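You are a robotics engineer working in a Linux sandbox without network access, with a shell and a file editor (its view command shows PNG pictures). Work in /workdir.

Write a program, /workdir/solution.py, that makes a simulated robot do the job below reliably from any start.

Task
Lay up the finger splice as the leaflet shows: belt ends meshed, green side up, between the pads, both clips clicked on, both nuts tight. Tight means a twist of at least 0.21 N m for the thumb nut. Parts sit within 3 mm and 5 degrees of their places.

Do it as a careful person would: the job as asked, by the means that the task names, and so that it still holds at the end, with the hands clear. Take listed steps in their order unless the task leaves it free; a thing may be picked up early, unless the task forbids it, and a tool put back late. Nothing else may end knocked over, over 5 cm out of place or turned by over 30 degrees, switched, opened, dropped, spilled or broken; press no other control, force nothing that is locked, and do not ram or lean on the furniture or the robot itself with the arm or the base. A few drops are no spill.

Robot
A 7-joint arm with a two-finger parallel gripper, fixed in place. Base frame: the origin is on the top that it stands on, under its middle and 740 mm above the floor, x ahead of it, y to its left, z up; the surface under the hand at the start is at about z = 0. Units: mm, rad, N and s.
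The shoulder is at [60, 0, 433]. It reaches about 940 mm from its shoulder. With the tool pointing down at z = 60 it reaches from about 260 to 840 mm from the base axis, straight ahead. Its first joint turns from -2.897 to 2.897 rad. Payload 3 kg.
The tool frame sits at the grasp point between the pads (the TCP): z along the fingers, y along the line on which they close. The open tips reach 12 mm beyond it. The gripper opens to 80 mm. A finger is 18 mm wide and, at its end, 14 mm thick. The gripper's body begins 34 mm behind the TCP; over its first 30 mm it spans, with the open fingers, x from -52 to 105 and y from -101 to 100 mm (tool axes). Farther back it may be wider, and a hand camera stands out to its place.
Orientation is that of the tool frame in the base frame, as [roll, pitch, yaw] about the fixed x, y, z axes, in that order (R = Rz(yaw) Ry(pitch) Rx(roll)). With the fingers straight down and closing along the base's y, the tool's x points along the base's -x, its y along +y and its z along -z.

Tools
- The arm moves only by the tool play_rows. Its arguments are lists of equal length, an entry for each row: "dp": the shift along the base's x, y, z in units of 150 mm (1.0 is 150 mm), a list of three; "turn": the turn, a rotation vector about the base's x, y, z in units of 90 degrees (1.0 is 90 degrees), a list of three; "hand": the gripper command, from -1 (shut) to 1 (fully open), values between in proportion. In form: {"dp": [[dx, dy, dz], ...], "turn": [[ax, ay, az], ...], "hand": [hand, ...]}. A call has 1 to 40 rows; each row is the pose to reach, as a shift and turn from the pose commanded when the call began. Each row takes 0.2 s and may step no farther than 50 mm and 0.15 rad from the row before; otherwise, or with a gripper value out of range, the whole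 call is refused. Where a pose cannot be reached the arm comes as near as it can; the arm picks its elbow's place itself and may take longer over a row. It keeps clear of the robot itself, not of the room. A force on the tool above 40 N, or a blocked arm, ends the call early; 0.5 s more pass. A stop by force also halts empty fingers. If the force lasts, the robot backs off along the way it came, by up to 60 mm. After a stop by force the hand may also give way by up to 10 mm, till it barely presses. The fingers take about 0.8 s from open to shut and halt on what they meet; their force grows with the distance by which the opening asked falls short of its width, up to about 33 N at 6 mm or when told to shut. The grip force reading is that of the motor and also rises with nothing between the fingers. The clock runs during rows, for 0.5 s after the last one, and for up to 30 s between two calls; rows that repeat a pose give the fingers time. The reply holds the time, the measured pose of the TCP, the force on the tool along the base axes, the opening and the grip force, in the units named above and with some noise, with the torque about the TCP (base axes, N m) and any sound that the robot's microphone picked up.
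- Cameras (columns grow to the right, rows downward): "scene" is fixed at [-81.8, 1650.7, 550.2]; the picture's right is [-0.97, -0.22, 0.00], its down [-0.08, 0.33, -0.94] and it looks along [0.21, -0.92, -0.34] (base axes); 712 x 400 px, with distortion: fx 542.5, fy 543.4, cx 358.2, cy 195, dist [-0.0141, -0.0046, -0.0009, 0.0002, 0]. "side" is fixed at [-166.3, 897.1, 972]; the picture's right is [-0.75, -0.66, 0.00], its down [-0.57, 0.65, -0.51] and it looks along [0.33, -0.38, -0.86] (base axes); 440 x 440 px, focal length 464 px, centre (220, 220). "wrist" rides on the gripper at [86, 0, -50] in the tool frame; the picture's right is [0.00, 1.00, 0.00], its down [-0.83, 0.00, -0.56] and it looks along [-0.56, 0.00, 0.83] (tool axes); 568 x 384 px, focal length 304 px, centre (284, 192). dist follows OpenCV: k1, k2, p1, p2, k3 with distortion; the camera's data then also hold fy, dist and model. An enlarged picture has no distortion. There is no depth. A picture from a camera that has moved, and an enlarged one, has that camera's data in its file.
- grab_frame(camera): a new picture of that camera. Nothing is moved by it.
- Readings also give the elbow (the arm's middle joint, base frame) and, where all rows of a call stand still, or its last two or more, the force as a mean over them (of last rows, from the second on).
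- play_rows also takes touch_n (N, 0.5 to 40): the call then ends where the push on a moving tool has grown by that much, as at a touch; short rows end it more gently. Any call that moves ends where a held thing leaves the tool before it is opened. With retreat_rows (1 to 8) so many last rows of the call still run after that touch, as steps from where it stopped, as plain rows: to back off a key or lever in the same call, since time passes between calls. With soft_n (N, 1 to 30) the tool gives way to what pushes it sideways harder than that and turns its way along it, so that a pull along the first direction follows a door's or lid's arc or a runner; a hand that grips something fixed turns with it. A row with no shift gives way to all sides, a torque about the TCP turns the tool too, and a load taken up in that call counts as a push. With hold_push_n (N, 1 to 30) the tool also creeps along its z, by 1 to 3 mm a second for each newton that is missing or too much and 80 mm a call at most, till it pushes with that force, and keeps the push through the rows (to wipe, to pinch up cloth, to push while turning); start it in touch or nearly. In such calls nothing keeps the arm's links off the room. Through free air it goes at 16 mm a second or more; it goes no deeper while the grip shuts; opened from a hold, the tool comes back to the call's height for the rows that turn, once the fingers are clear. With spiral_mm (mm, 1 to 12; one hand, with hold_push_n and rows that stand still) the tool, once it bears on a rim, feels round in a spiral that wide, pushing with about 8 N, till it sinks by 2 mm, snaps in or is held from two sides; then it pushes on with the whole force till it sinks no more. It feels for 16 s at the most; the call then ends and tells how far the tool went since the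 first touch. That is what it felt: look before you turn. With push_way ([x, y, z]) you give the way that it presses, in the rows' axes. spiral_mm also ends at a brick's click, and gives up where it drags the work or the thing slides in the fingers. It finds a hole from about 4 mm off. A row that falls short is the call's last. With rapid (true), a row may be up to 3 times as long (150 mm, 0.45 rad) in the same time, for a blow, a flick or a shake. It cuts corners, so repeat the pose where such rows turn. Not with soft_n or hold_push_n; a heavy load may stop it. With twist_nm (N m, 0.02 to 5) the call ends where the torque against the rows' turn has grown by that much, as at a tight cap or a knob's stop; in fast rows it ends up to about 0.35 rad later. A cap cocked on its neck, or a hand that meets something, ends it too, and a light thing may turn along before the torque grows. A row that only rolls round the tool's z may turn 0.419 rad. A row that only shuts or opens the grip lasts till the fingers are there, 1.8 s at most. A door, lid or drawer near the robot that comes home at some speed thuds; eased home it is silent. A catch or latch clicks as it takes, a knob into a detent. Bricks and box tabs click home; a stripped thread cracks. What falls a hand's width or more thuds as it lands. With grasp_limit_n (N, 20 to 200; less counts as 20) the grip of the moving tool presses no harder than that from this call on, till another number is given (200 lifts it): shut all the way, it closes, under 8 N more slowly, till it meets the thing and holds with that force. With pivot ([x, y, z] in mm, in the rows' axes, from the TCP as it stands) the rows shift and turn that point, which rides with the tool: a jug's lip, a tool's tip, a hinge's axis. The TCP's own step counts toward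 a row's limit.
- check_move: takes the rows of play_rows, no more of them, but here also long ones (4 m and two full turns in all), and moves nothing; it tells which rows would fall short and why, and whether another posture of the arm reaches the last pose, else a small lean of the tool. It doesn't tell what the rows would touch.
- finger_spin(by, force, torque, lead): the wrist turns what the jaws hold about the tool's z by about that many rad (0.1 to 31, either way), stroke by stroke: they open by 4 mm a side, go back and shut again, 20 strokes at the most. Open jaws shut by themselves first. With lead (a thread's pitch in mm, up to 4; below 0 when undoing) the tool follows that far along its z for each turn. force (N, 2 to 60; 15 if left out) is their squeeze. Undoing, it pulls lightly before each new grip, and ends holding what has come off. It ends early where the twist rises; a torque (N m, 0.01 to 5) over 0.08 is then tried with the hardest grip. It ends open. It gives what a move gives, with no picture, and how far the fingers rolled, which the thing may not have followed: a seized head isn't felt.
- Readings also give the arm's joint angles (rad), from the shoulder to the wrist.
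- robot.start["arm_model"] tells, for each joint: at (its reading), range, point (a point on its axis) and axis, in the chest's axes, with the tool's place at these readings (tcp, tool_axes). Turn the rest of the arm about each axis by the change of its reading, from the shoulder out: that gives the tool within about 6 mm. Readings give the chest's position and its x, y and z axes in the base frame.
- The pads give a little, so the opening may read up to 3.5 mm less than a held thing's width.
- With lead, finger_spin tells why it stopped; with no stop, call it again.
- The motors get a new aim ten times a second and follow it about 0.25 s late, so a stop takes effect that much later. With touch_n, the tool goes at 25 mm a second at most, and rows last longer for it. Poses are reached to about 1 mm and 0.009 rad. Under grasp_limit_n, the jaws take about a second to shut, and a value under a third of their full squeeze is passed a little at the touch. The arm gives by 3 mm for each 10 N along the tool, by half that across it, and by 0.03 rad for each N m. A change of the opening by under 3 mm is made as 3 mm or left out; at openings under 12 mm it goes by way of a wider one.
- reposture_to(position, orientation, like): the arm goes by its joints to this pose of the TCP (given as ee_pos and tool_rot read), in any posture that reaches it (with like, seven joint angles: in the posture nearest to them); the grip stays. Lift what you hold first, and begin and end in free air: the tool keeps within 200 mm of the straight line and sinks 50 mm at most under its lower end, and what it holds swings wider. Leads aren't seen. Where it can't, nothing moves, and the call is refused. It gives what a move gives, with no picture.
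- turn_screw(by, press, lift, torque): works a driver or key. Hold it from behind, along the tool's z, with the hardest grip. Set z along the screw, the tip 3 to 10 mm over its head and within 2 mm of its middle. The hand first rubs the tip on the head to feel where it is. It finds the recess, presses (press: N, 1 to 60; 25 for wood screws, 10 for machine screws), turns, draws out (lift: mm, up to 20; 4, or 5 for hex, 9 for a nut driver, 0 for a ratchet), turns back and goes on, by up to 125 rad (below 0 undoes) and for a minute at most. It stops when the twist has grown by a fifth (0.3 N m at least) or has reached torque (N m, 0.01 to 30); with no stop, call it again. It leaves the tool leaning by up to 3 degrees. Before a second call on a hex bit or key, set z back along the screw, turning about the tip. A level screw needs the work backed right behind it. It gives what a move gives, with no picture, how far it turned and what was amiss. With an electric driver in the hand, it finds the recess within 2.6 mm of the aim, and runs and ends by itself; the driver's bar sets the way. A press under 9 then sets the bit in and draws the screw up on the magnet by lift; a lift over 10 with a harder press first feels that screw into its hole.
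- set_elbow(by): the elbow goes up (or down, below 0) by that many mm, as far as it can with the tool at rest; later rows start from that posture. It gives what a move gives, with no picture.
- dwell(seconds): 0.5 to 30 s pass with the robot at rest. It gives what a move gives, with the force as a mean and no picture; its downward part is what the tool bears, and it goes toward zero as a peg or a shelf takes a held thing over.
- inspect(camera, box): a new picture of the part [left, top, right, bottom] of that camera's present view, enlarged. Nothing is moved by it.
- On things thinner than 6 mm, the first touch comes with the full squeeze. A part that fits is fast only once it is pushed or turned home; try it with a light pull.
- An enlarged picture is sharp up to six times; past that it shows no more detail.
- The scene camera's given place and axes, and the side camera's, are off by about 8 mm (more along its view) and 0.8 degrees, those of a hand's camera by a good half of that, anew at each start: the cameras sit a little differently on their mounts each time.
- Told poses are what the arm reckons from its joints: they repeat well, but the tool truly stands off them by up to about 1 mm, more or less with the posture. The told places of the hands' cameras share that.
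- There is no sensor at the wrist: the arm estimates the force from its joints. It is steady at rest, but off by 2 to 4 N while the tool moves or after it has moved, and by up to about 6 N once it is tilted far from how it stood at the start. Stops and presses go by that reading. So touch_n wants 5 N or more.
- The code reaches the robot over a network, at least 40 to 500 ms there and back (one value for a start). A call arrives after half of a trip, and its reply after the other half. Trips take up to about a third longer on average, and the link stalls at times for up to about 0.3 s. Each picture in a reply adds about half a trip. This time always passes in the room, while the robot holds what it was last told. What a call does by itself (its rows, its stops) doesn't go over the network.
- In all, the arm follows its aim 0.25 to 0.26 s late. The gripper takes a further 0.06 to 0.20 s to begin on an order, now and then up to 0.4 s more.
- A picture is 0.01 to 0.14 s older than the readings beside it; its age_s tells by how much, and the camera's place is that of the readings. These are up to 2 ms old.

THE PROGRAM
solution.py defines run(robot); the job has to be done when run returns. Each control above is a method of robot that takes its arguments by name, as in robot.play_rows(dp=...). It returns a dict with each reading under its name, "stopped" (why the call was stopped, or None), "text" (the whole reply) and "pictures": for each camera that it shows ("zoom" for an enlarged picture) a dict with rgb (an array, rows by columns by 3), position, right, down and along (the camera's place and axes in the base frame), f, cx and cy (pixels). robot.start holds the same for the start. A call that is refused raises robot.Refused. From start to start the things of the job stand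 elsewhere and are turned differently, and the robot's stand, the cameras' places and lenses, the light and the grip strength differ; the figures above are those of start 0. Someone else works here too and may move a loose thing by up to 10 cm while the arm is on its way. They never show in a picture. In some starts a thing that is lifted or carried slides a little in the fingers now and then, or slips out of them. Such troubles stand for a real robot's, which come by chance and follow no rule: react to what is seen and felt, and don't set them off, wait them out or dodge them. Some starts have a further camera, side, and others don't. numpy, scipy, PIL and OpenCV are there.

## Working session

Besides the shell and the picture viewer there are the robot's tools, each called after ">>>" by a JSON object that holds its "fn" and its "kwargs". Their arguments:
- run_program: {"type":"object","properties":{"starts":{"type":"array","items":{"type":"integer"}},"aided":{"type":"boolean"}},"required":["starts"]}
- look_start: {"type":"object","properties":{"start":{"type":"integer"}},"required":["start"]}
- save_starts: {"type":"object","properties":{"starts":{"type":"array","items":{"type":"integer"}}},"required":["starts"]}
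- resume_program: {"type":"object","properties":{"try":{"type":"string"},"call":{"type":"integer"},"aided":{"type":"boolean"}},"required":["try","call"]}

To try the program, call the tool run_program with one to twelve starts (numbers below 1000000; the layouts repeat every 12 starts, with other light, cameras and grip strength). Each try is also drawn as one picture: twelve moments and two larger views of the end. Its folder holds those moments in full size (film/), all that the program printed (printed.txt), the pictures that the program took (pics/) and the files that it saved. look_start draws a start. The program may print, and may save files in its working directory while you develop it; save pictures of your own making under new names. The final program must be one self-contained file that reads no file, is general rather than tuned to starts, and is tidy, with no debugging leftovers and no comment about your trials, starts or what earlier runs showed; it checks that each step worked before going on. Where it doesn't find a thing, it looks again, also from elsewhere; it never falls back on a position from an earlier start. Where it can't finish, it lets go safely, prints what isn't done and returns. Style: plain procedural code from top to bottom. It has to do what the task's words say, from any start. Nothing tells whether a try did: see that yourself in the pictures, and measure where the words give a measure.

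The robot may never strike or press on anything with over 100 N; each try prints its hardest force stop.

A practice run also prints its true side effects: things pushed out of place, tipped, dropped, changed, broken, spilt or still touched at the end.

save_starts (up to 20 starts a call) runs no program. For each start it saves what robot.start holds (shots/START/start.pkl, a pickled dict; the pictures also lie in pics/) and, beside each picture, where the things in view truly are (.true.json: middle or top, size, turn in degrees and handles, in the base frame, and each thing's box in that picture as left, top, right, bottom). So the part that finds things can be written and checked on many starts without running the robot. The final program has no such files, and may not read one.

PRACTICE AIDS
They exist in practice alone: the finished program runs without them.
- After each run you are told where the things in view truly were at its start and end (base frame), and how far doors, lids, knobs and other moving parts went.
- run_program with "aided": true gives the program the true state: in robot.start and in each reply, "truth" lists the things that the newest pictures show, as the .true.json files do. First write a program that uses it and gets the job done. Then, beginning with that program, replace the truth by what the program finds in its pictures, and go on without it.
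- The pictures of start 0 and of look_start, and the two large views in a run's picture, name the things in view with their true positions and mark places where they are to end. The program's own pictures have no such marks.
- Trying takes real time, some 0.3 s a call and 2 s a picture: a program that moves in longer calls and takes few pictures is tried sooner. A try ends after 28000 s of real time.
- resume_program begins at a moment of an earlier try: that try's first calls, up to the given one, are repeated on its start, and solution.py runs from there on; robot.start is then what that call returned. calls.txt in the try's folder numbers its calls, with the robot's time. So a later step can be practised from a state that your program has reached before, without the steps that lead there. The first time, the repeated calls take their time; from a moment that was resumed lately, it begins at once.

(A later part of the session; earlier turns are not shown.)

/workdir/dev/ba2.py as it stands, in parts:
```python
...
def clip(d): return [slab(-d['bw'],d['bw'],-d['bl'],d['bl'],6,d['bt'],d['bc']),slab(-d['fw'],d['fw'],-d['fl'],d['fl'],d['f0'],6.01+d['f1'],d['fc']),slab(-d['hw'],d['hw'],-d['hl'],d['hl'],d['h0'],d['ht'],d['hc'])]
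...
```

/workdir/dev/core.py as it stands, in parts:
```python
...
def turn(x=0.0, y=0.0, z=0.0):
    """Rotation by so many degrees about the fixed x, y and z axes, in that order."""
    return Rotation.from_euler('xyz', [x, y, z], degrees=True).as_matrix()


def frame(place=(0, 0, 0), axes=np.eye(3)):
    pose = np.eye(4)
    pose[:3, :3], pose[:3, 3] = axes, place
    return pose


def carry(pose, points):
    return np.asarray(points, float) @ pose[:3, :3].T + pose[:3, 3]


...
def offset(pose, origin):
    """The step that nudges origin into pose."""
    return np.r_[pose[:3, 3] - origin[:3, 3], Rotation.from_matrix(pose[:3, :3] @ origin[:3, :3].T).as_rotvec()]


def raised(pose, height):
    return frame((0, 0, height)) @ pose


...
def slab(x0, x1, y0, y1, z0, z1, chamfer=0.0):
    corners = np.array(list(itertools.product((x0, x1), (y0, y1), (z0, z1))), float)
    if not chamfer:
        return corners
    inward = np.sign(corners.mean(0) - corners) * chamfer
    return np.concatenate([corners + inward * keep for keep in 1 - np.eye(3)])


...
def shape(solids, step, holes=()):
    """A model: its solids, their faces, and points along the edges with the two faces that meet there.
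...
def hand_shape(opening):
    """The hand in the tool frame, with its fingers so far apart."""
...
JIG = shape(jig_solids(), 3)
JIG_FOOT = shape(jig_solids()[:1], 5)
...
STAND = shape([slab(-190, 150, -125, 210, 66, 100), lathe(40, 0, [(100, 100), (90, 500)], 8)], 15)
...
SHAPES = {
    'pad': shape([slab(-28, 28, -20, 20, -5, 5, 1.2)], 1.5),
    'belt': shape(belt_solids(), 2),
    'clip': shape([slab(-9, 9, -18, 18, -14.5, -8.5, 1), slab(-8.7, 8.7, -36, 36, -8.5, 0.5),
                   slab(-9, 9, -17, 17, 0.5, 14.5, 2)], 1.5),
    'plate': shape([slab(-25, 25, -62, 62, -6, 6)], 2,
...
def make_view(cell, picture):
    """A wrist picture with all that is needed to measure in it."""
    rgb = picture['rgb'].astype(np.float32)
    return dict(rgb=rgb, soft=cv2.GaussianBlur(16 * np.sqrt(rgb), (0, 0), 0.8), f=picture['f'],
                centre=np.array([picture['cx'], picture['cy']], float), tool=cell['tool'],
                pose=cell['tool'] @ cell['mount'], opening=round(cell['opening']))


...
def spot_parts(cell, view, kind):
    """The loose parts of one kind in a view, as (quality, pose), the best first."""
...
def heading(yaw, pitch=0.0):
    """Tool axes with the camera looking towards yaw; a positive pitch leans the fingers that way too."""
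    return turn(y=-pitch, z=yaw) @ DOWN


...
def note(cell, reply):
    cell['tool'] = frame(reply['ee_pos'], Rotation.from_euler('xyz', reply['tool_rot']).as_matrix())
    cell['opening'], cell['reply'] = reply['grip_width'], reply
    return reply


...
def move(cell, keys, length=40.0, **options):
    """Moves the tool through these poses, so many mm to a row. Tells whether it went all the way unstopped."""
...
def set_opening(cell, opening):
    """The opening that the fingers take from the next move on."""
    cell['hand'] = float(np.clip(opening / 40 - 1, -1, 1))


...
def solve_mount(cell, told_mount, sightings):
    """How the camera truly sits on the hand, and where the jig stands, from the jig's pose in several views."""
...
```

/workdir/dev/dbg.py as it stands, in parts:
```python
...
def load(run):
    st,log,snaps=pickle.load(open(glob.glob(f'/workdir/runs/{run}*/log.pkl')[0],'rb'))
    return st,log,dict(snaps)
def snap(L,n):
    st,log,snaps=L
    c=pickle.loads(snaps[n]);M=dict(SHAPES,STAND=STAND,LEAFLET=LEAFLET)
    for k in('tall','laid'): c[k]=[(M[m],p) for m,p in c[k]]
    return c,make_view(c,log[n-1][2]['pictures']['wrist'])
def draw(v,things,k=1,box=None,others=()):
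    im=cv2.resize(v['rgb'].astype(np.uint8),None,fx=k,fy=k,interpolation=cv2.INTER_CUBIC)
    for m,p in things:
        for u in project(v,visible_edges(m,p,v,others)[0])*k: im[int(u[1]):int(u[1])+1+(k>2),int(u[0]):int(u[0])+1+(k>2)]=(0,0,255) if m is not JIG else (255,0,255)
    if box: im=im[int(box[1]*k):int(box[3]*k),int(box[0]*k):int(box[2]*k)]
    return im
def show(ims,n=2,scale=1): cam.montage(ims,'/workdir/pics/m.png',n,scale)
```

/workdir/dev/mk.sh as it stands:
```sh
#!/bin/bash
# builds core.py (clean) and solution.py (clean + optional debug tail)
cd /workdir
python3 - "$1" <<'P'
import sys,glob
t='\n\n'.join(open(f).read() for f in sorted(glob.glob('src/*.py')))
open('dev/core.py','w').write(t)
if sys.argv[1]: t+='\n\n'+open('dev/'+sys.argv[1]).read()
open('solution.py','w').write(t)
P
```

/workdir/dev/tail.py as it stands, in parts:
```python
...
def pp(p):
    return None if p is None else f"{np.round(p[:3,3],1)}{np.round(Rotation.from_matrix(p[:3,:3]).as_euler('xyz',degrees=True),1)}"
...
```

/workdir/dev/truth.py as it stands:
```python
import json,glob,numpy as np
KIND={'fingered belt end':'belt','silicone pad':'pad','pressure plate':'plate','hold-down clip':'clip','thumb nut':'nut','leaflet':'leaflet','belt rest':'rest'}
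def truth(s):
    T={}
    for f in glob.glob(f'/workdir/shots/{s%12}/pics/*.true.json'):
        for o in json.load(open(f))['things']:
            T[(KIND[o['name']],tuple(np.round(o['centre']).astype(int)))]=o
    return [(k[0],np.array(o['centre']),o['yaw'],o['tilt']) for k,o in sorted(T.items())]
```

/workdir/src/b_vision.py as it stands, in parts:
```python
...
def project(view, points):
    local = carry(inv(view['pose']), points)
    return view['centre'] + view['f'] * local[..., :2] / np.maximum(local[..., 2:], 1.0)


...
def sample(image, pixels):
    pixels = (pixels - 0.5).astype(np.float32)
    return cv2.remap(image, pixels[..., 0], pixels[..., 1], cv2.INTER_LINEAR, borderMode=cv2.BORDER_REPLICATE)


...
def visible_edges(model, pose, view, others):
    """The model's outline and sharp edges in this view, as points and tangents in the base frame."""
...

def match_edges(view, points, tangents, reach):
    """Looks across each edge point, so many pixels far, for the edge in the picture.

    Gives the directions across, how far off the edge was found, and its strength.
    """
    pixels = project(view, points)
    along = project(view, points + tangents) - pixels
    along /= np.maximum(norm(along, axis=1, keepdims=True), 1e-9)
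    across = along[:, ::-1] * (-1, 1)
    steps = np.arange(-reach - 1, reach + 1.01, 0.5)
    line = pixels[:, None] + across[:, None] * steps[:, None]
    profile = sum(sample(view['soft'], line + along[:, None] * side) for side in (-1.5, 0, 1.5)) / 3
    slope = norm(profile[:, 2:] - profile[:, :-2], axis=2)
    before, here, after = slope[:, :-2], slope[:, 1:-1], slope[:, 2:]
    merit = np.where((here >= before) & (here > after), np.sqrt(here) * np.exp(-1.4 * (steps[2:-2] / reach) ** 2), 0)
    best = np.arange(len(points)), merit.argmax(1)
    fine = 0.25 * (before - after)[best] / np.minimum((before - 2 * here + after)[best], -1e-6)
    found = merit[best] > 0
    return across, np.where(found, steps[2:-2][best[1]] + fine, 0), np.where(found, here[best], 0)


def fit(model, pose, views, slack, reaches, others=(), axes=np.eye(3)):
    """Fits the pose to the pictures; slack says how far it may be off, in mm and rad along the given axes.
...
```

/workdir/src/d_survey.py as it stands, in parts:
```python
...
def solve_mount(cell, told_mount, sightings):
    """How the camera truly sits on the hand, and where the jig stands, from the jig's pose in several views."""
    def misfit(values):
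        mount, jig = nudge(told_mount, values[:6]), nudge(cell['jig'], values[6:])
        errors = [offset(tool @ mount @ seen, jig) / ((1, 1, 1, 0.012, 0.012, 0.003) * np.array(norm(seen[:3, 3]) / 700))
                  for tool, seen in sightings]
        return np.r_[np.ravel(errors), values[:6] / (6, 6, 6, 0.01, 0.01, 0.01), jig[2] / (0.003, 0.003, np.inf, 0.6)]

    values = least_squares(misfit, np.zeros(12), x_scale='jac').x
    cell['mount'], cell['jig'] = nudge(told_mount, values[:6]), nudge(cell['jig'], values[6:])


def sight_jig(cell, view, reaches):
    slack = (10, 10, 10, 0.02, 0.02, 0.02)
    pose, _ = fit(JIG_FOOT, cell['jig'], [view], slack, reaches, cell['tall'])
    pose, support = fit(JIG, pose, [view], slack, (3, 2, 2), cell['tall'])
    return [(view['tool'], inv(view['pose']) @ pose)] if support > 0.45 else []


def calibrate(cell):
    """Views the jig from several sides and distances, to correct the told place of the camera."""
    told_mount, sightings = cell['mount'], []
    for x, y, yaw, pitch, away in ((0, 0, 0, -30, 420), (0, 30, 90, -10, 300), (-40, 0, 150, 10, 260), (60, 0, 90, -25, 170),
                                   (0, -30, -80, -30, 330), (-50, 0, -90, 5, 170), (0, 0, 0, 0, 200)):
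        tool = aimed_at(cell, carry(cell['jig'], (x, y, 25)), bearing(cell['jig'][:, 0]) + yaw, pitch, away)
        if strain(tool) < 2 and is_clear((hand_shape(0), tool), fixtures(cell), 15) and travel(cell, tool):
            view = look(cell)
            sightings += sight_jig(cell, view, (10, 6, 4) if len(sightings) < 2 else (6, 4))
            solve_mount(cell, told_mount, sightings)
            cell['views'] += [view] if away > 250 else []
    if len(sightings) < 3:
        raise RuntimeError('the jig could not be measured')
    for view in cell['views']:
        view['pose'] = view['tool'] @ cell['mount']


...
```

View /workdir/start0/pics/000_wrist.png

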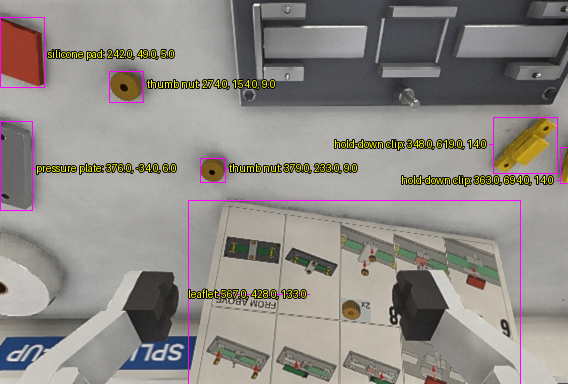

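```bash
cd /workdir; python3 - <<'P'
import re
p='src/b_vision.py';t=open(p).read()
t=t.replace('''def match_edges(view, points, tangents, reach):
    """Looks across each edge point, so many pixels far, for the edge in the picture.

    Gives the directions across, how far off the edge was found, and its strength.
    """
    pixels = project(view, points)
    along = project(view, points + tangents) - pixels
    along /= np.maximum(norm(along, axis=1, keepdims=True), 1e-9)
    across = along[:, ::-1] * (-1, 1)
''','''def edge_pixels(view, points, tangents):
    """Edge points in the picture, with the directions along and across the edge."""
    pixels = project(view, points)
    along = project(view, points + tangents) - pixels
    along /= np.maximum(norm(along, axis=1, keepdims=True), 1e-9)
    return pixels, along, along[:, ::-1] * (-1, 1)


def scan(model, pose, view, span, others=()):
    """The pose shifted, by up to so many mm each way, to where its edges best lie on the picture's."""
    points, tangents = visible_edges(model, pose, view, others)
    if len(points) < 12:
        return pose
    points, tangents = points[::1 + len(points) // 500], tangents[::1 + len(points) // 500]
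    across = edge_pixels(view, points, tangents)[2]
    sideways = np.linspace(-span, span, 25)
    shifts = np.array(list(itertools.product(sideways, sideways, sideways[::4]))) @ view['pose'][:3, :3].T
    slopes = np.dstack(np.gradient(cv2.GaussianBlur(view['soft'].mean(2), (0, 0), 0.7))[::-1])
    merit = np.sqrt(np.abs((sample(slopes, project(view, points + shifts[:, None])) * across).sum(2))).mean(1)
    return frame(shifts[merit.argmax()]) @ pose


def match_edges(view, points, tangents, reach):
    """Looks across each edge point, so many pixels far, for the edge in the picture.

    Gives the directions across, how far off the edge was found, and its strength.
    """
    pixels, along, across = edge_pixels(view, points, tangents)
''')
open(p,'w').write(t)
P
dev/mk.sh tail.py
cat > /tmp/t1.py <<'P'
import sys; sys.path.insert(0,'/workdir/dev')
from dbg import *
L=load('011_start0')
ns=sorted(n for n in L[2] if n<26);print(ns)
c,_=snap(L,12)
c['mount']=told=frame((86,0,-50),turn(-34.2,0,90))
print(pp(snap(L,12)[0]['mount']),pp(c['jig']))
S=[];ims=[]
for n in ns[4:]:
    _,v=snap(L,n);v['pose']=v['tool']@c['mount']
    t=time.time()
    p=scan(JIG,c['jig'],v,24 if len(S)<3 else 8,c['tall']);t=time.time()-t
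    q,s=fit(JIG,p,[v],(10,10,10,.02,.02,.02),(4,3,2,2),c['tall'])
    S.append((v['tool'],inv(v['pose'])@q))
    print(n,f'{t:.1f}',offset(p,c['jig'])[:3],offset(q,c['jig'])*U,round(s,2))
    solve_mount(c,told,S);print('    ',pp(c['mount']),pp(c['jig']))
for (tool,seen),n in zip(S,ns[4:]):
    print(offset(tool@c['mount']@seen,c['jig'])*U)
    _,v=snap(L,n);v['pose']=v['tool']@c['mount'];ims.append(draw(v,[(JIG,c['jig'])],1.5,others=c['tall']))
pickle.dump((c['mount'],c['jig']),open('/tmp/cal0.pkl','wb'))
show(ims[:6],2)
P
python3 /tmp/t1.py
```

```text
[3, 5, 7, 9, 12, 14, 16, 18, 21, 23, 25]
[ 88.3  -0.6 -49.3][-34.2  -0.   89.9] [223.4 448.2 -14.9][-0.1 -0.3 90.3]
12 0.3 [ 6.01 -1.97 -0.14] [ 6.37 -1.41  1.15  0.43 -1.04  0.13] 0.79
     [ 92.8  -0.  -61.9][-33.8   0.6  89.7] [224.4 443.5  -0.1][-0.1 -0.  90.4]
14 0.2 [ 9.1   4.08 -4.07] [10.82  3.37 -0.08 -0.43 -0.75  0.11] 0.78
     [ 90.   -2.  -62.1][-34.4   0.3  89.8] [229.3 450.7  -0.1][-0.1 -0.1 90.4]
16 0.2 [0. 0. 0.] [-0.12  0.26  0.95 -0.15 -0.27  0.04] 0.78
     [ 90.5  -1.6 -61.4][-34.4   0.2  89.7] [229.3 450.8  -0.1][-0.2 -0.1 90.5]
18 0.2 [ 0.66  0.01 -0.11] [ 0.79  0.26  0.92 -0.3   0.06 -0.03] 0.82
     [ 89.9  -0.3 -61.3][-34.3   0.1  90.1] [229.6 450.5  -0.1][-0.2 -0.1 90.2]
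21 0.2 [0. 0. 0.] [-0.04  0.15 -0.33  0.38 -0.29  0.03] 0.82
     [ 89.8  -0.3 -61.4][-34.3   0.1  90.1] [229.6 450.5  -0.1][-0.2 -0.1 90.2]
23 0.2 [-0.52 -0.   -0.42] [-1.01 -0.05  0.12  0.    0.35  0.2 ] 0.86
     [ 89.5   0.1 -61. ][-34.3   0.1  90.2] [229.3 450.4  -0.5][-0.2 -0.1 90.2]
25 0.1 [-0.67  0.55  0.37] [-0.34  0.32  0.38 -0.06 -0.02 -0.04] 0.82
     [ 89.6  -0.  -61.1][-34.3   0.1  90.2] [229.3 450.5  -0.3][-0.2 -0.1 90.2]
[ 0.73 -0.22 -1.93  0.79 -1.02  0.05]
[-0.02  0.17 -0.39  0.12 -0.08 -0.07]
[ 0.17 -0.16  0.24 -0.08 -0.12 -0.09]
[ 0.16  0.01  0.19 -0.06 -0.04 -0.03]
[ 0.4  -0.12 -0.46  0.24 -0.33  0.  ]
[-0.36 -0.04  0.04 -0.03  0.25  0.14]
[-0.22  0.18  0.3  -0.04  0.   -0.03]
```

View /workdir/pics/m.png

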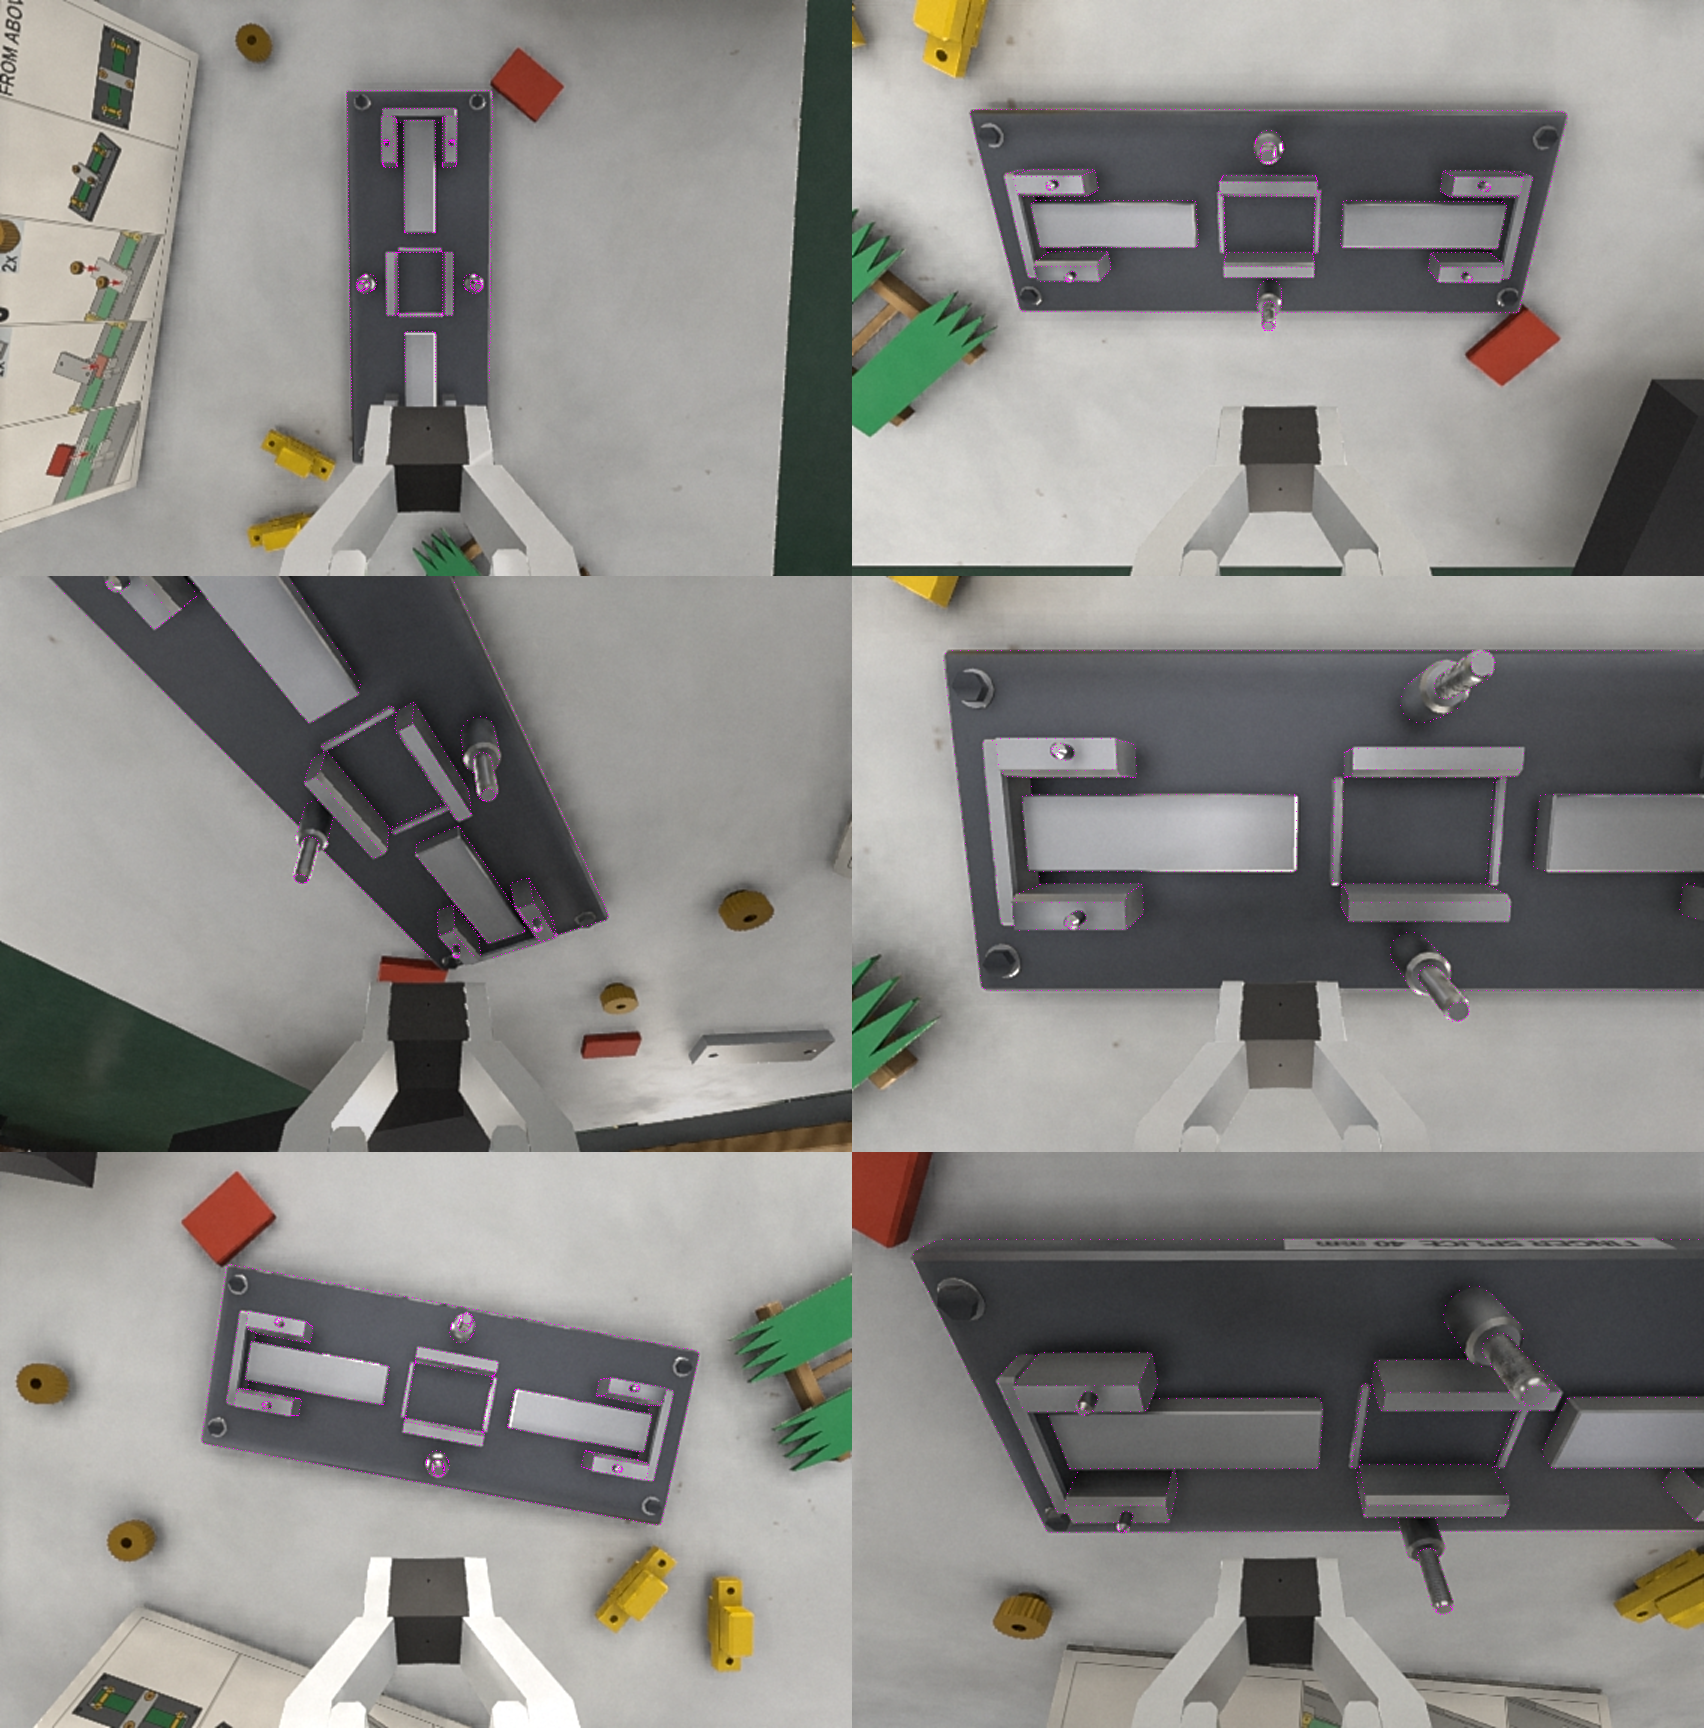

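```bash
cd /workdir; python3 - <<'P'
p='src/d_survey.py';t=open(p).read()
t=t.replace('''def sight_jig(cell, view, reaches):
    slack = (10, 10, 10, 0.02, 0.02, 0.02)
    pose, _ = fit(JIG_FOOT, cell['jig'], [view], slack, reaches, cell['tall'])
    pose, support = fit(JIG, pose, [view], slack, (3, 2, 2), cell['tall'])
    return [(view['tool'], inv(view['pose']) @ pose)] if support > 0.45 else []
''','''def sight_jig(cell, view, spans):
    """The jig's pose before the camera, with the tool's pose; nothing if the picture doesn't bear it out."""
    for span in spans:
        pose = scan(JIG, cell['jig'], view, span, cell['tall'])
        pose, support = fit(JIG, pose, [view], (10, 10, 10, 0.02, 0.02, 0.02), (5, 4, 3, 2, 2), cell['tall'])
        if support > 0.6:
            return [(view['tool'], inv(view['pose']) @ pose)]
    return []
''')
t=t.replace("sight_jig(cell, view, (10, 6, 4) if len(sightings) < 2 else (6, 4))","sight_jig(cell, view, (24, 12, 40) if len(sightings) < 3 else (8, 16))")
t=t.replace("values = least_squares(misfit, np.zeros(12), x_scale='jac').x","values = least_squares(misfit, np.zeros(12), x_scale='jac', loss='soft_l1', f_scale=2).x")
t=t.replace("values[:6] / (6, 6, 6, 0.01, 0.01, 0.01)","values[:6] / (8, 8, 10, 0.01, 0.01, 0.01)")
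open(p,'w').write(t)
P
dev/mk.sh tail.py
cat > /tmp/t2.py <<'P'
import sys; sys.path.insert(0,'/workdir/dev')
from dbg import *
L=load('011_start0');mount,jig=pickle.load(open('/tmp/cal0.pkl','rb'))
print(sorted(L[2]))
ims=[]
for n in (48 if 48 in L[2] else 47,53,57,65):
    c,v=snap(L,n);v['pose']=v['tool']@mount;c['jig']=jig
    th=[(hand_shape(v['opening']),v['tool'])]
    if c['held']:
        g=v['tool']@frame((0,0,11.5),turn(180,0,-90))
        g=scan(SHAPES['pad'],g,v,6)
        p,s=fit(SHAPES['pad'],g,[v],(4,1,4,.02,.15,.02),(9,6,4,2,2),axes=v['tool'][:3,:3]);print(n,pp(inv(v['tool'])@p),s)
        th.append((SHAPES['pad'],p))
    else:
        c['mount']=mount
        f=spot_parts(c,v,'pad');print(n,[pp(p) for _,p in f],pp(v['tool']));th.append((SHAPES['pad'],f[0][1]))
    if n>53:
        p,s=fit(JIG,jig,[v],(1,1,1,.002,.002,.002),(4,3,2,2),th[1:]);print('  jig',offset(p,jig)*U,s);th.append((JIG,p))
    im=draw(v,th[1:],2,None)
    h=hand_shape(v['opening'])
    for so in h['solids'][:4]:
        cv2.polylines(im,[cv2.convexHull(np.int32(project(v,carry(v['tool'],so))*2))],True,(0,200,0))
    ims.append(im[330:,190:950])
show(ims,2)
P
python3 /tmp/t2.py
```

```text
[3, 5, 7, 9, 12, 14, 16, 18, 21, 23, 25, 30, 36, 40, 47, 53, 57, 59, 65, 71, 73, 75, 79, 88, 94, 98, 105, 111, 115, 122, 128, 132, 139, 145, 149, 156, 162, 166, 173, 179, 183, 190, 196, 200, 202, 204, 206, 210, 213, 219, 223]
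47 ['[ 36.  464.7   3.8][-0.   0.  50.8]'] [ 37.5 462.3 111.4][-179.8    0.4  -38.4]
53 [-6.8  0.3 13.8][-178.    -0.6  -90.1] 1.0
57 [-3.7  1.3 11.4][-179.8   -0.4  -89.9] 0.9418604651162791
  jig [-0.59 -0.55 -0.14 -0.11  0.11 -0.03] 0.9057301293900185
65 [-6.4  0.3 13.7][-177.7   -0.3  -89.9] 0.9882352941176471
  jig [-0.27 -0.46  0.11 -0.13  0.13  0.03] 0.9159049360146252
```

View /workdir/pics/m.png

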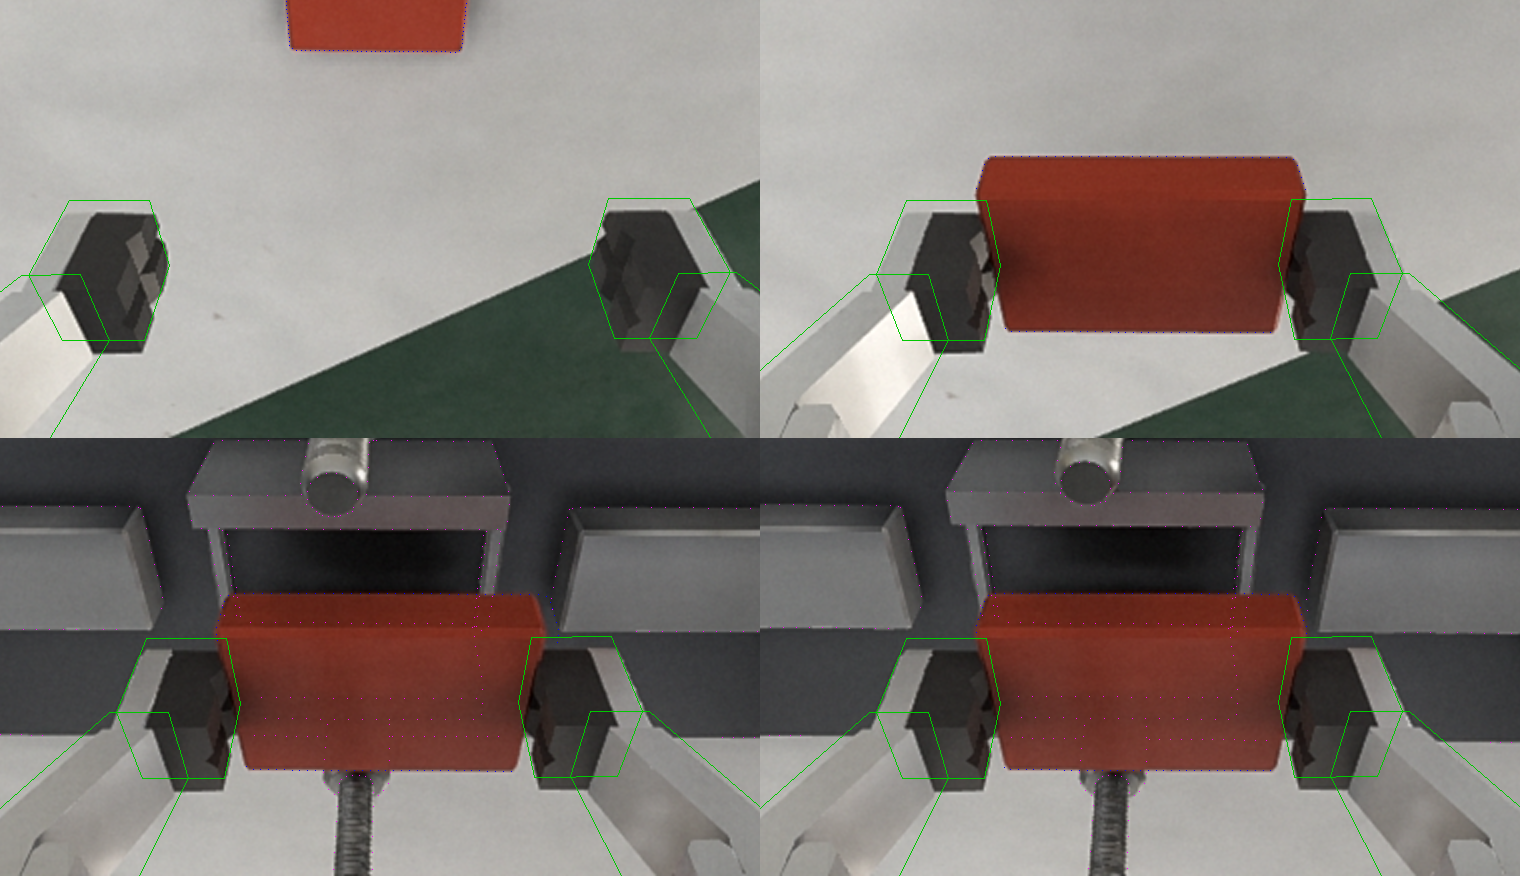

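```bash
cd /workdir; cat dev/t_cal.py | head -30; cat dev/tail_cal.py | head -30; cat runs/010_start1/printed.txt | cut -c1-200 | tail -5; cat runs/010_start6/printed.txt | cut -c1-200| tail -5; python3 -c "
import json,glob
for f in glob.glob('shots/0/pics/*wrist.true.json'):
    for o in json.load(open(f))['things'][:8]: print(o)
" | cut -c1-300
```

```text
import sys,glob,pickle,time; sys.path.insert(0,'/workdir/dev')
from core import *
from truth import truth
np.set_printoptions(precision=2,suppress=True,linewidth=200)
M=frame((86,0,-50),turn(-34.2,0,90))
for s in (1,6):
    st,log,cell=pickle.load(open(f'runs/010_start{s}/log.pkl','rb'))
    c={};T=[];P=[]
    for n,k,r in log:
        if 'ee_pos' in r: note(c,r)
        if n=='grab_frame': T.append(c['tool']@M);P.append(r['pictures']['wrist'])
    cell['opening']=0
    V=[make_view(cell,p) for p in P[4:-2]];T=T[4:-2]
    X=[]
    for v in V:
        pose,sup=fit(JIG,cell['jig'],[v],(3,3,3,.03,.03,.03),(3,2,2,2),cell['tall']);X.append(inv(v['pose'])@pose)
    for name,told in (('cam',[v['told'] for v in V]),('tool',T)):
        def misfit(values):
            mount,jig=nudge(np.eye(4), values[:6]), nudge(cell['jig'], values[6:])
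            return np.ravel([offset(t@mount@x,jig)/np.r_[.4,.4,.4,.004,.004,.0007] for t,x in zip(told[1:],X[1:])])
        r=least_squares(misfit,np.zeros(12),x_scale='jac');u=np.r_[1,1,1,1e3,1e3,1e3,1,1,1,1e3,1e3,1e3]
        print(name,r.x*u,np.sqrt(np.mean(r.fun.reshape(-1,6)**2,0))*[.4,.4,.4,4,4,.7])
    V=[make_view(cell,p) for p in P[:9]]
    for kind in ('pad','nut'):
        for q,p in distinct(kind,[x for v in V for x in spot_parts(cell,v,kind)]):
            c=min((norm(c[:2]-p[:2,3]),tuple(c)) for k,c,y,t in truth(s) if k==kind)[1];print(kind,p[:3,3]-c,end=' ')
    print()
import pickle, time
np.set_printoptions(precision=2, suppress=True, linewidth=200)
class Rec:
    def __init__(self, robot):
        self.robot, self.start, self.Refused, self.log = robot, robot.start, robot.Refused, []
    def __getattr__(self, name):
        def call(**kw):
            r = getattr(self.robot, name)(**kw)
            self.log.append((name, kw, r))
            return r
        return call
def new_cell(robot):
    cell = dict(robot=robot, hand=1.0, mount=np.eye(4), held=None, loose=[], laid=[], tall=[(STAND, np.eye(4))], wanted=['pad','belt','belt','clip','clip','pad','plate','nut','nut'])
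    note(cell, robot.start)
    cell['aim'] = cell['tool']
    cell['told_mount'] = inv(cell['tool']) @ camera_pose(robot.start['pictures']['wrist'])
    return cell
def run(robot):
    robot = Rec(robot)
    cell = new_cell(robot)
    try:
        survey(cell)
        print(offset(cell['mount'], np.eye(4)) * [1,1,1,57.3,57.3,57.3], cell['jig'][:3,3], bearing(cell['jig'][:,0]))
        for o in (80, 40):
            work_fingers(cell, o); look(cell)
        print(robot.log[-2][2]['elbow'], robot.log[-2][2]['joint angles'])
        r = robot.set_elbow(by=200); print(r['text'])
    finally:
        pickle.dump((robot.start, robot.log, {k: v for k, v in cell.items() if k not in ('robot', 'views')}), open('log.pkl', 'wb'))
joint angles: [-0.117, 0.429, 0.482, 2.487, -0.641, 0.33, 0.159]
elbow: [261.0, 15.0, 690.0]
out of reach, approached as far as the arm can: row 1
chest position: [-0.2, 0.0, 433.0]
chest axes: [[1.0, 0.0, 0.0], [0.0, 1.0, 0.0], [0.0, 0.0, 1.0]]
joint angles: [0.665, 0.234, -0.297, 2.836, 0.674, 0.103, -1.077]
elbow: [192.8, 73.8, 721.9]
out of reach, approached as far as the arm can: row 1
chest position: [0.2, 0.0, 433.0]
chest axes: [[1.0, 0.0, 0.0], [0.0, 1.0, 0.0], [0.0, 0.0, 1.0]]
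{'name': 'fingered belt end', 'centre': [119.0, 717.0, 17.0], 'size': [158.0, 40.0, 5.0], 'yaw': -51.0, 'tilt': 0, 'foot_top_z': [14.0, 19.0]}
{'name': 'silicone pad', 'centre': [131.0, 269.0, 5.0], 'size': [56.0, 40.0, 10.0], 'yaw': -39.0, 'tilt': 0, 'foot_top_z': [0.0, 10.0]}
{'name': 'fingered belt end', 'centre': [176.0, 763.0, 17.0], 'size': [158.0, 40.0, 5.0], 'yaw': -51.0, 'tilt': 0, 'foot_top_z': [14.0, 19.0]}
{'name': 'silicone pad', 'centre': [242.0, 49.0, 5.0], 'size': [56.0, 40.0, 10.0], 'yaw': 158.0, 'tilt': 0, 'foot_top_z': [0.0, 10.0], 'box': [0, 17, 44, 87]}
{'name': 'pressure plate', 'centre': [376.0, -34.0, 6.0], 'size': [50.0, 124.0, 12.0], 'yaw': 65.0, 'tilt': 0, 'foot_top_z': [0.0, 12.0], 'box': [0, 121, 32, 210]}
{'name': 'hold-down clip', 'centre': [363.0, 694.0, 14.0], 'size': [18.0, 72.0, 29.0], 'yaw': -77.0, 'tilt': 0, 'foot_top_z': [0.0, 29.0], 'box': [560, 147, 568, 183]}
{'name': 'thumb nut', 'centre': [379.0, 233.0, 9.0], 'size': [30.0, 30.0, 18.0], 'yaw': -58.0, 'tilt': 0, 'foot_top_z': [0.0, 18.0], 'box': [200, 158, 225, 182]}
{'name': 'hold-down clip', 'centre': [348.0, 619.0, 14.0], 'size': [18.0, 72.0, 29.0], 'yaw': -118.0, 'tilt': 0, 'foot_top_z': [0.0, 29.0], 'box': [493, 117, 557, 173]}
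```

```bash
cd /workdir; cat > /tmp/t3.py <<'P'
import sys; sys.path.insert(0,'/workdir/dev')
from dbg import *
def one(pics,tools,jig,told,tall):
    c=dict(mount=told,jig=jig,tall=tall,opening=0);S=[]
    for p,t in zip(pics,tools):
        c['tool']=t;v=make_view(c,p);S+=sight_jig(c,v,(24,12) if len(S)<3 else (8,));solve_mount(c,told,S)
    print(len(S),pp(c['mount']),pp(c['jig']),v['f'],v['centre'])
    g=np.median([p['rgb'].mean(2) for p in pics],axis=0)
    u=project(dict(v,pose=c['mount']),np.array([9,0,4.]));col=g[:,int(u[0])+6:int(u[0])+14].mean(1)
    d=np.abs(np.diff(np.sqrt(col)));rows=[r for r in range(230,380) if d[r]>=d[r-2:r+3].max() and d[r]>.25]
    rows=[r+1+.5*(d[r-1]-d[r+1])/(d[r-1]-2*d[r]+d[r+1]) for r in rows];print(np.round(rows,1))
    for r in rows:
        ray=c['mount'][:3,:3]@[0,(r-v['centre'][1])/v['f'],1];o=c['mount'][:3,3]
        print('   z at x=9: %.1f, at x=-9: %.1f'%tuple(o[2]+ray[2]*(x-o[0])/ray[0] for x in (9,-9)),end='')
    print()
    r=g[int(rows[0])+3:int(rows[0])+8].mean(0);d=np.abs(np.diff(np.sqrt(r)));cs=[k+1 for k in range(200,370) if d[k]>=d[k-3:k+4].max() and d[k]>.4]
    dep=carry(inv(c['mount']),(9,0,9))[2];print('  y',np.round([(k-v['centre'][0])*dep/v['f']-carry(inv(c['mount']),(9,0,9))[0] for k in cs],1))
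M=frame((86,0,-50),turn(-34.2,0,90))
for s in (1,6):
    st,log,cell=pickle.load(open(f'runs/010_start{s}/log.pkl','rb'))
    c={};T=[];P=[]
    for n,k,r in log:
        if 'ee_pos' in r: note(c,r)
        if n=='grab_frame': T.append(c['tool']);P.append(r['pictures']['wrist'])
    one(P[4:-2],T[4:-2],cell['jig'],M,cell['tall'])
L=load('011_start0');ns=[12,14,16,18,21,23,25];c=snap(L,12)[0]
one([L[1][n-1][2]['pictures']['wrist'] for n in ns],[snap(L,n)[0]['tool'] for n in ns],c['jig'],M,c['tall'])
P
python3 /tmp/t3.py
```

```text
7 [ 91.1  -1.8 -60.3][-34.2   0.   90.1] [480.7 226.4   0. ][ 0.  -0.1 44.9] 303.7 [284. 192.]
[238.1 249.9 268.9 276.  315.  346.8 375.  377.9]
   z at x=9: 28.3, at x=-9: 47.8   z at x=9: 21.9, at x=-9: 39.9   z at x=9: 12.6, at x=-9: 28.6   z at x=9: 9.5, at x=-9: 24.8   z at x=9: -5.4, at x=-9: 6.6   z at x=9: -15.1, at x=-9: -5.2   z at x=9: -22.5, at x=-9: -14.2   z at x=9: -23.2, at x=-9: -15.0
  y [-16.7  -6.1  -4.4   2.4   5.1   8.9  14.7  18.4  21.5  23.5  25.6]
6 [ 87.2  -0.9 -50.1][-34.3   0.3  90.4] [410.6  85.3   0.2][-0.  -0.1 44.9] 303.7 [284. 192.]
[231.  234.8 245.8 252.9 260.3 269.2 274.2 283.9 293.  340.1 372.3 376.7]
   z at x=9: 38.0, at x=-9: 58.2   z at x=9: 35.8, at x=-9: 55.6   z at x=9: 30.0, at x=-9: 48.4   z at x=9: 26.4, at x=-9: 44.0   z at x=9: 22.9, at x=-9: 39.7   z at x=9: 19.0, at x=-9: 34.8   z at x=9: 16.9, at x=-9: 32.3   z at x=9: 12.9, at x=-9: 27.4   z at x=9: 9.5, at x=-9: 23.2   z at x=9: -5.5, at x=-9: 4.8   z at x=9: -13.6, at x=-9: -5.2   z at x=9: -14.6, at x=-9: -6.5
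  y [-16.5 -14.9 -13.4 -10.4  -3.9   2.2   4.   10.1  19.6  25.1]
7 [ 89.6  -0.1 -61.1][-34.3   0.1  90.2] [229.3 450.5  -0.2][-0.2 -0.1 90.2] 303.7 [284. 192.]
[240.  252.9 271.  309.8 340.9 370.3 372.9 378. ]
   z at x=9: 24.4, at x=-9: 43.4   z at x=9: 17.6, at x=-9: 35.2   z at x=9: 9.2, at x=-9: 24.9   z at x=9: -5.8, at x=-9: 6.6   z at x=9: -15.4, at x=-9: -5.2   z at x=9: -23.1, at x=-9: -14.6   z at x=9: -23.7, at x=-9: -15.4   z at x=9: -24.9, at x=-9: -16.8
  y [-17.2  -6.7  -5.   -2.9   2.2   5.9  13.7]
```

```bash
cd /workdir; sed -n '1,3p;26,32p' runs/011_start0/calls.txt | cut -c1-120; python3 - <<'P'
import pickle
st,log,sn=pickle.load(open('/workdir/runs/011_start0/log.pkl','rb'))
print([(i+1,l[0]) for i,l in enumerate(log[:34])][22:])
P
cat > dev/tail_touch.py <<'P'
def run(robot):
    cell = dict(robot=robot, hand=1.0, held=None, loose=[], laid=[], tall=[(STAND, np.eye(4))])
    note(cell, robot.start); cell['aim'] = cell['tool']
    for o, yaw in ((80, 0), (30, 90), (0, 90)):
        set_opening(cell, o)
        t = frame((30, 520, 20), heading(yaw + 40))
        move(cell, [raised(t, 200), raised(t, 40), t])
        robot.dwell(seconds=1)
        for z in (13, 12, 11, 10, 9, 8, 7):
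            move(cell, [raised(t, z - 20)] * 4, 1)
            print(o, z, cell['reply']['ee_pos'], cell['reply']['ft_force'])
        move(cell, [t])
P
dev/mk.sh tail_touch.py
```

```text
1 1.7 s play_rows
2 3.9 s reposture_to
3 4.1 s grab_frame
26 58.7 s check_move
27 61.2 s play_rows
28 66.4 s reposture_to
29 70.2 s play_rows
30 70.3 s grab_frame
31 71.0 s check_move
32 72.7 s play_rows
[(23, 'grab_frame'), (24, 'play_rows'), (25, 'grab_frame'), (26, 'check_move'), (27, 'play_rows'), (28, 'reposture_to'), (29, 'play_rows'), (30, 'grab_frame'), (31, 'check_move'), (32, 'play_rows'), (33, 'play_rows'), (34, 'play_rows')]
```

>>> {"fn": "run_program", "kwargs": {"starts": [0]}}

```text
start 0: the program ran to its end; ended at 58 s after 30 calls; force stops 0; side effects: none; picture: runs/012_start0/film.png
truly, at the start (base frame, mm): fingered belt end middle [119.0, 717.0, 17.0], turned -51.0 degrees; silicone pad middle [131.0, 269.0, 5.0], turned -39.0 degrees; fingered belt end middle [176.0, 763.0, 17.0], turned -51.0 degrees; silicone pad middle [242.0, 49.0, 5.0], turned 158.0 degrees; pressure plate middle [376.0, -34.0, 6.0], turned 65.0 degrees; hold-down clip middle [363.0, 694.0, 14.0], turned -77.0 degrees; thumb nut middle [379.0, 233.0, 9.0], turned -58.0 degrees; hold-down clip middle [348.0, 619.0, 14.0], turned -118.0 degrees; thumb nut middle [274.0, 154.0, 9.0], turned -57.0 degrees; leaflet middle [567.0, 428.0, 133.0], turned -101.0 degrees
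truly, at the end (base frame, mm): fingered belt end middle [119.0, 717.0, 17.0], turned -51.0 degrees; silicone pad middle [131.0, 269.0, 5.0], turned -39.0 degrees; fingered belt end middle [176.0, 763.0, 17.0], turned -51.0 degrees; silicone pad middle [242.0, 49.0, 5.0], turned 158.0 degrees; pressure plate middle [376.0, -34.0, 6.0], turned 65.0 degrees; hold-down clip middle [363.0, 694.0, 14.0], turned -77.0 degrees; thumb nut middle [379.0, 233.0, 9.0], turned -58.0 degrees; hold-down clip middle [348.0, 619.0, 14.0], turned -118.0 degrees; thumb nut middle [274.0, 154.0, 9.0], turned -57.0 degrees; belt rest middle [142.0, 747.0, 7.0], turned -51.0 degrees
80 13 [29.8, 519.8, 13.1] [0.8, 1.2, -0.3]
80 12 [29.6, 519.7, 12.2] [1.3, -0.2, 0.6]
80 11 [29.5, 519.9, 12.1] [1.4, 0.2, 3.0]
80 10 [29.5, 519.9, 12.1] [1.7, -1.5, 6.1]
80 9 [29.5, 519.9, 12.1] [1.8, -2.5, 8.6]
80 8 [29.5, 519.9, 12.1] [1.7, -3.5, 11.4]
80 7 [29.5, 519.9, 12.1] [1.9, -4.8, 14.0]
30 13 [30.1, 519.9, 13.1] [1.9, 0.4, -0.7]
30 12 [30.1, 519.9, 12.1] [0.2, 1.0, -0.2]
30 11 [30.1, 519.9, 12.0] [0.5, 0.5, 2.5]
30 10 [30.1, 520.0, 12.0] [0.5, -0.7, 5.3]
30 9 [30.1, 520.0, 12.0] [0.6, -1.7, 7.9]
30 8 [30.1, 520.0, 12.0] [0.7, -3.0, 10.4]
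30 7 [30.1, 520.0, 12.0] [0.8, -3.9, 13.3]
0 13 [29.7, 519.8, 13.3] [-0.8, 1.6, -0.1]
0 12 [29.7, 519.7, 12.1] [0.5, 1.6, -0.3]
0 11 [29.7, 519.8, 12.0] [0.9, 1.0, 2.1]
0 10 [29.7, 519.8, 12.0] [0.7, -0.2, 4.8]
0 9 [29.7, 519.8, 12.0] [0.9, -1.2, 7.5]
0 8 [29.7, 519.8, 12.0] [1.2, -2.3, 10.2]
0 7 [29.7, 519.8, 12.0] [1.1, -3.4, 13.1]
```

```bash
cd /workdir; cat > /tmp/t4.py <<'P'
import sys; sys.path.insert(0,'/workdir/dev')
from dbg import *
L=load('011_start0');mount,jig=pickle.load(open('/tmp/cal0.pkl','rb'))
ims=[]
for n in (30,47,36,53):
    c,v=snap(L,n);v['pose']=v['tool']@mount;c['jig']=jig;c['mount']=mount
    if not c['held']: p=spot_parts(c,v,'pad')[0][1];p[2,3]=5
    else: p=v['tool']@c['held']['pose'];p=scan(SHAPES['pad'],p,v,8)
    for l,w,ch in ((56,40,1.2),(56,40,2),(55,39,1.2),(53,40,1.2)):
        m=shape([slab(-l/2,l/2,-w/2,w/2,-5,5,ch)],1.5)
        q,s=fit(m,p,[v],(5,5,5,.001,.001,.05),(6,4,2,2))
        print(n,l,w,ch,pp(inv(v['tool'])@q if c['held'] else q),round(s,2))
    q,s=fit(SHAPES['pad'],p,[v],(5,5,5,.001,.001,.05),(6,4,2,2))
    u=project(v,q[:3,3]);u=np.clip(u,(95,60),(470,320));ims.append(draw(v,[(SHAPES['pad'],q)],4,(u[0]-95,u[1]-55,u[0]+95,u[1]+55)))
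show(ims[1::2],2)
P
python3 /tmp/t4.py
```

```text
30 56 40 1.2 [129.4 267.3   2.8][ -0.   -0.  141.1] 1.0
30 56 40 2 [130.2 268.4   4.7][ -0.   -0.  141.1] 1.0
30 55 39 1.2 [130.6 269.1   5.8][ -0.   -0.  141.2] 1.0
30 53 40 1.2 [131.8 270.9  10.3][ -0.   -0.  141.1] 0.73
47 56 40 1.2 [ 35.9 464.9   3.5][-0.   0.  50.8] 1.0
47 56 40 2 [ 36.6 464.2   5.4][-0.   0.  50.7] 1.0
47 55 39 1.2 [ 37.2 463.7   6.8][-0.   0.  50.8] 1.0
47 53 40 1.2 [ 38.7 462.5  12.2][-0.   0.  50.8] 0.73
36 56 40 1.2 [-12.9  -0.7  12. ][175.    0.1 -89. ] 0.96
36 56 40 2 [-9.9  2.1  9.9][175.    0.1 -89. ] 0.97
36 55 39 1.2 [-11.    1.6  10.7][175.    0.1 -89. ] 0.97
36 53 40 1.2 [-13.   -0.   12.1][175.    0.1 -89.1] 1.0
53 56 40 1.2 [-4.3  1.1 11.8][180.   -0.  -89.4] 0.9
53 56 40 2 [-1.3  1.8  9.5][180.    0.  -89.4] 0.89
53 55 39 1.2 [-2.5  1.1 10.4][-180.    -0.   -89.4] 0.9
53 53 40 1.2 [-4.   0.5 11.5][180.    0.  -89.3] 0.9
```

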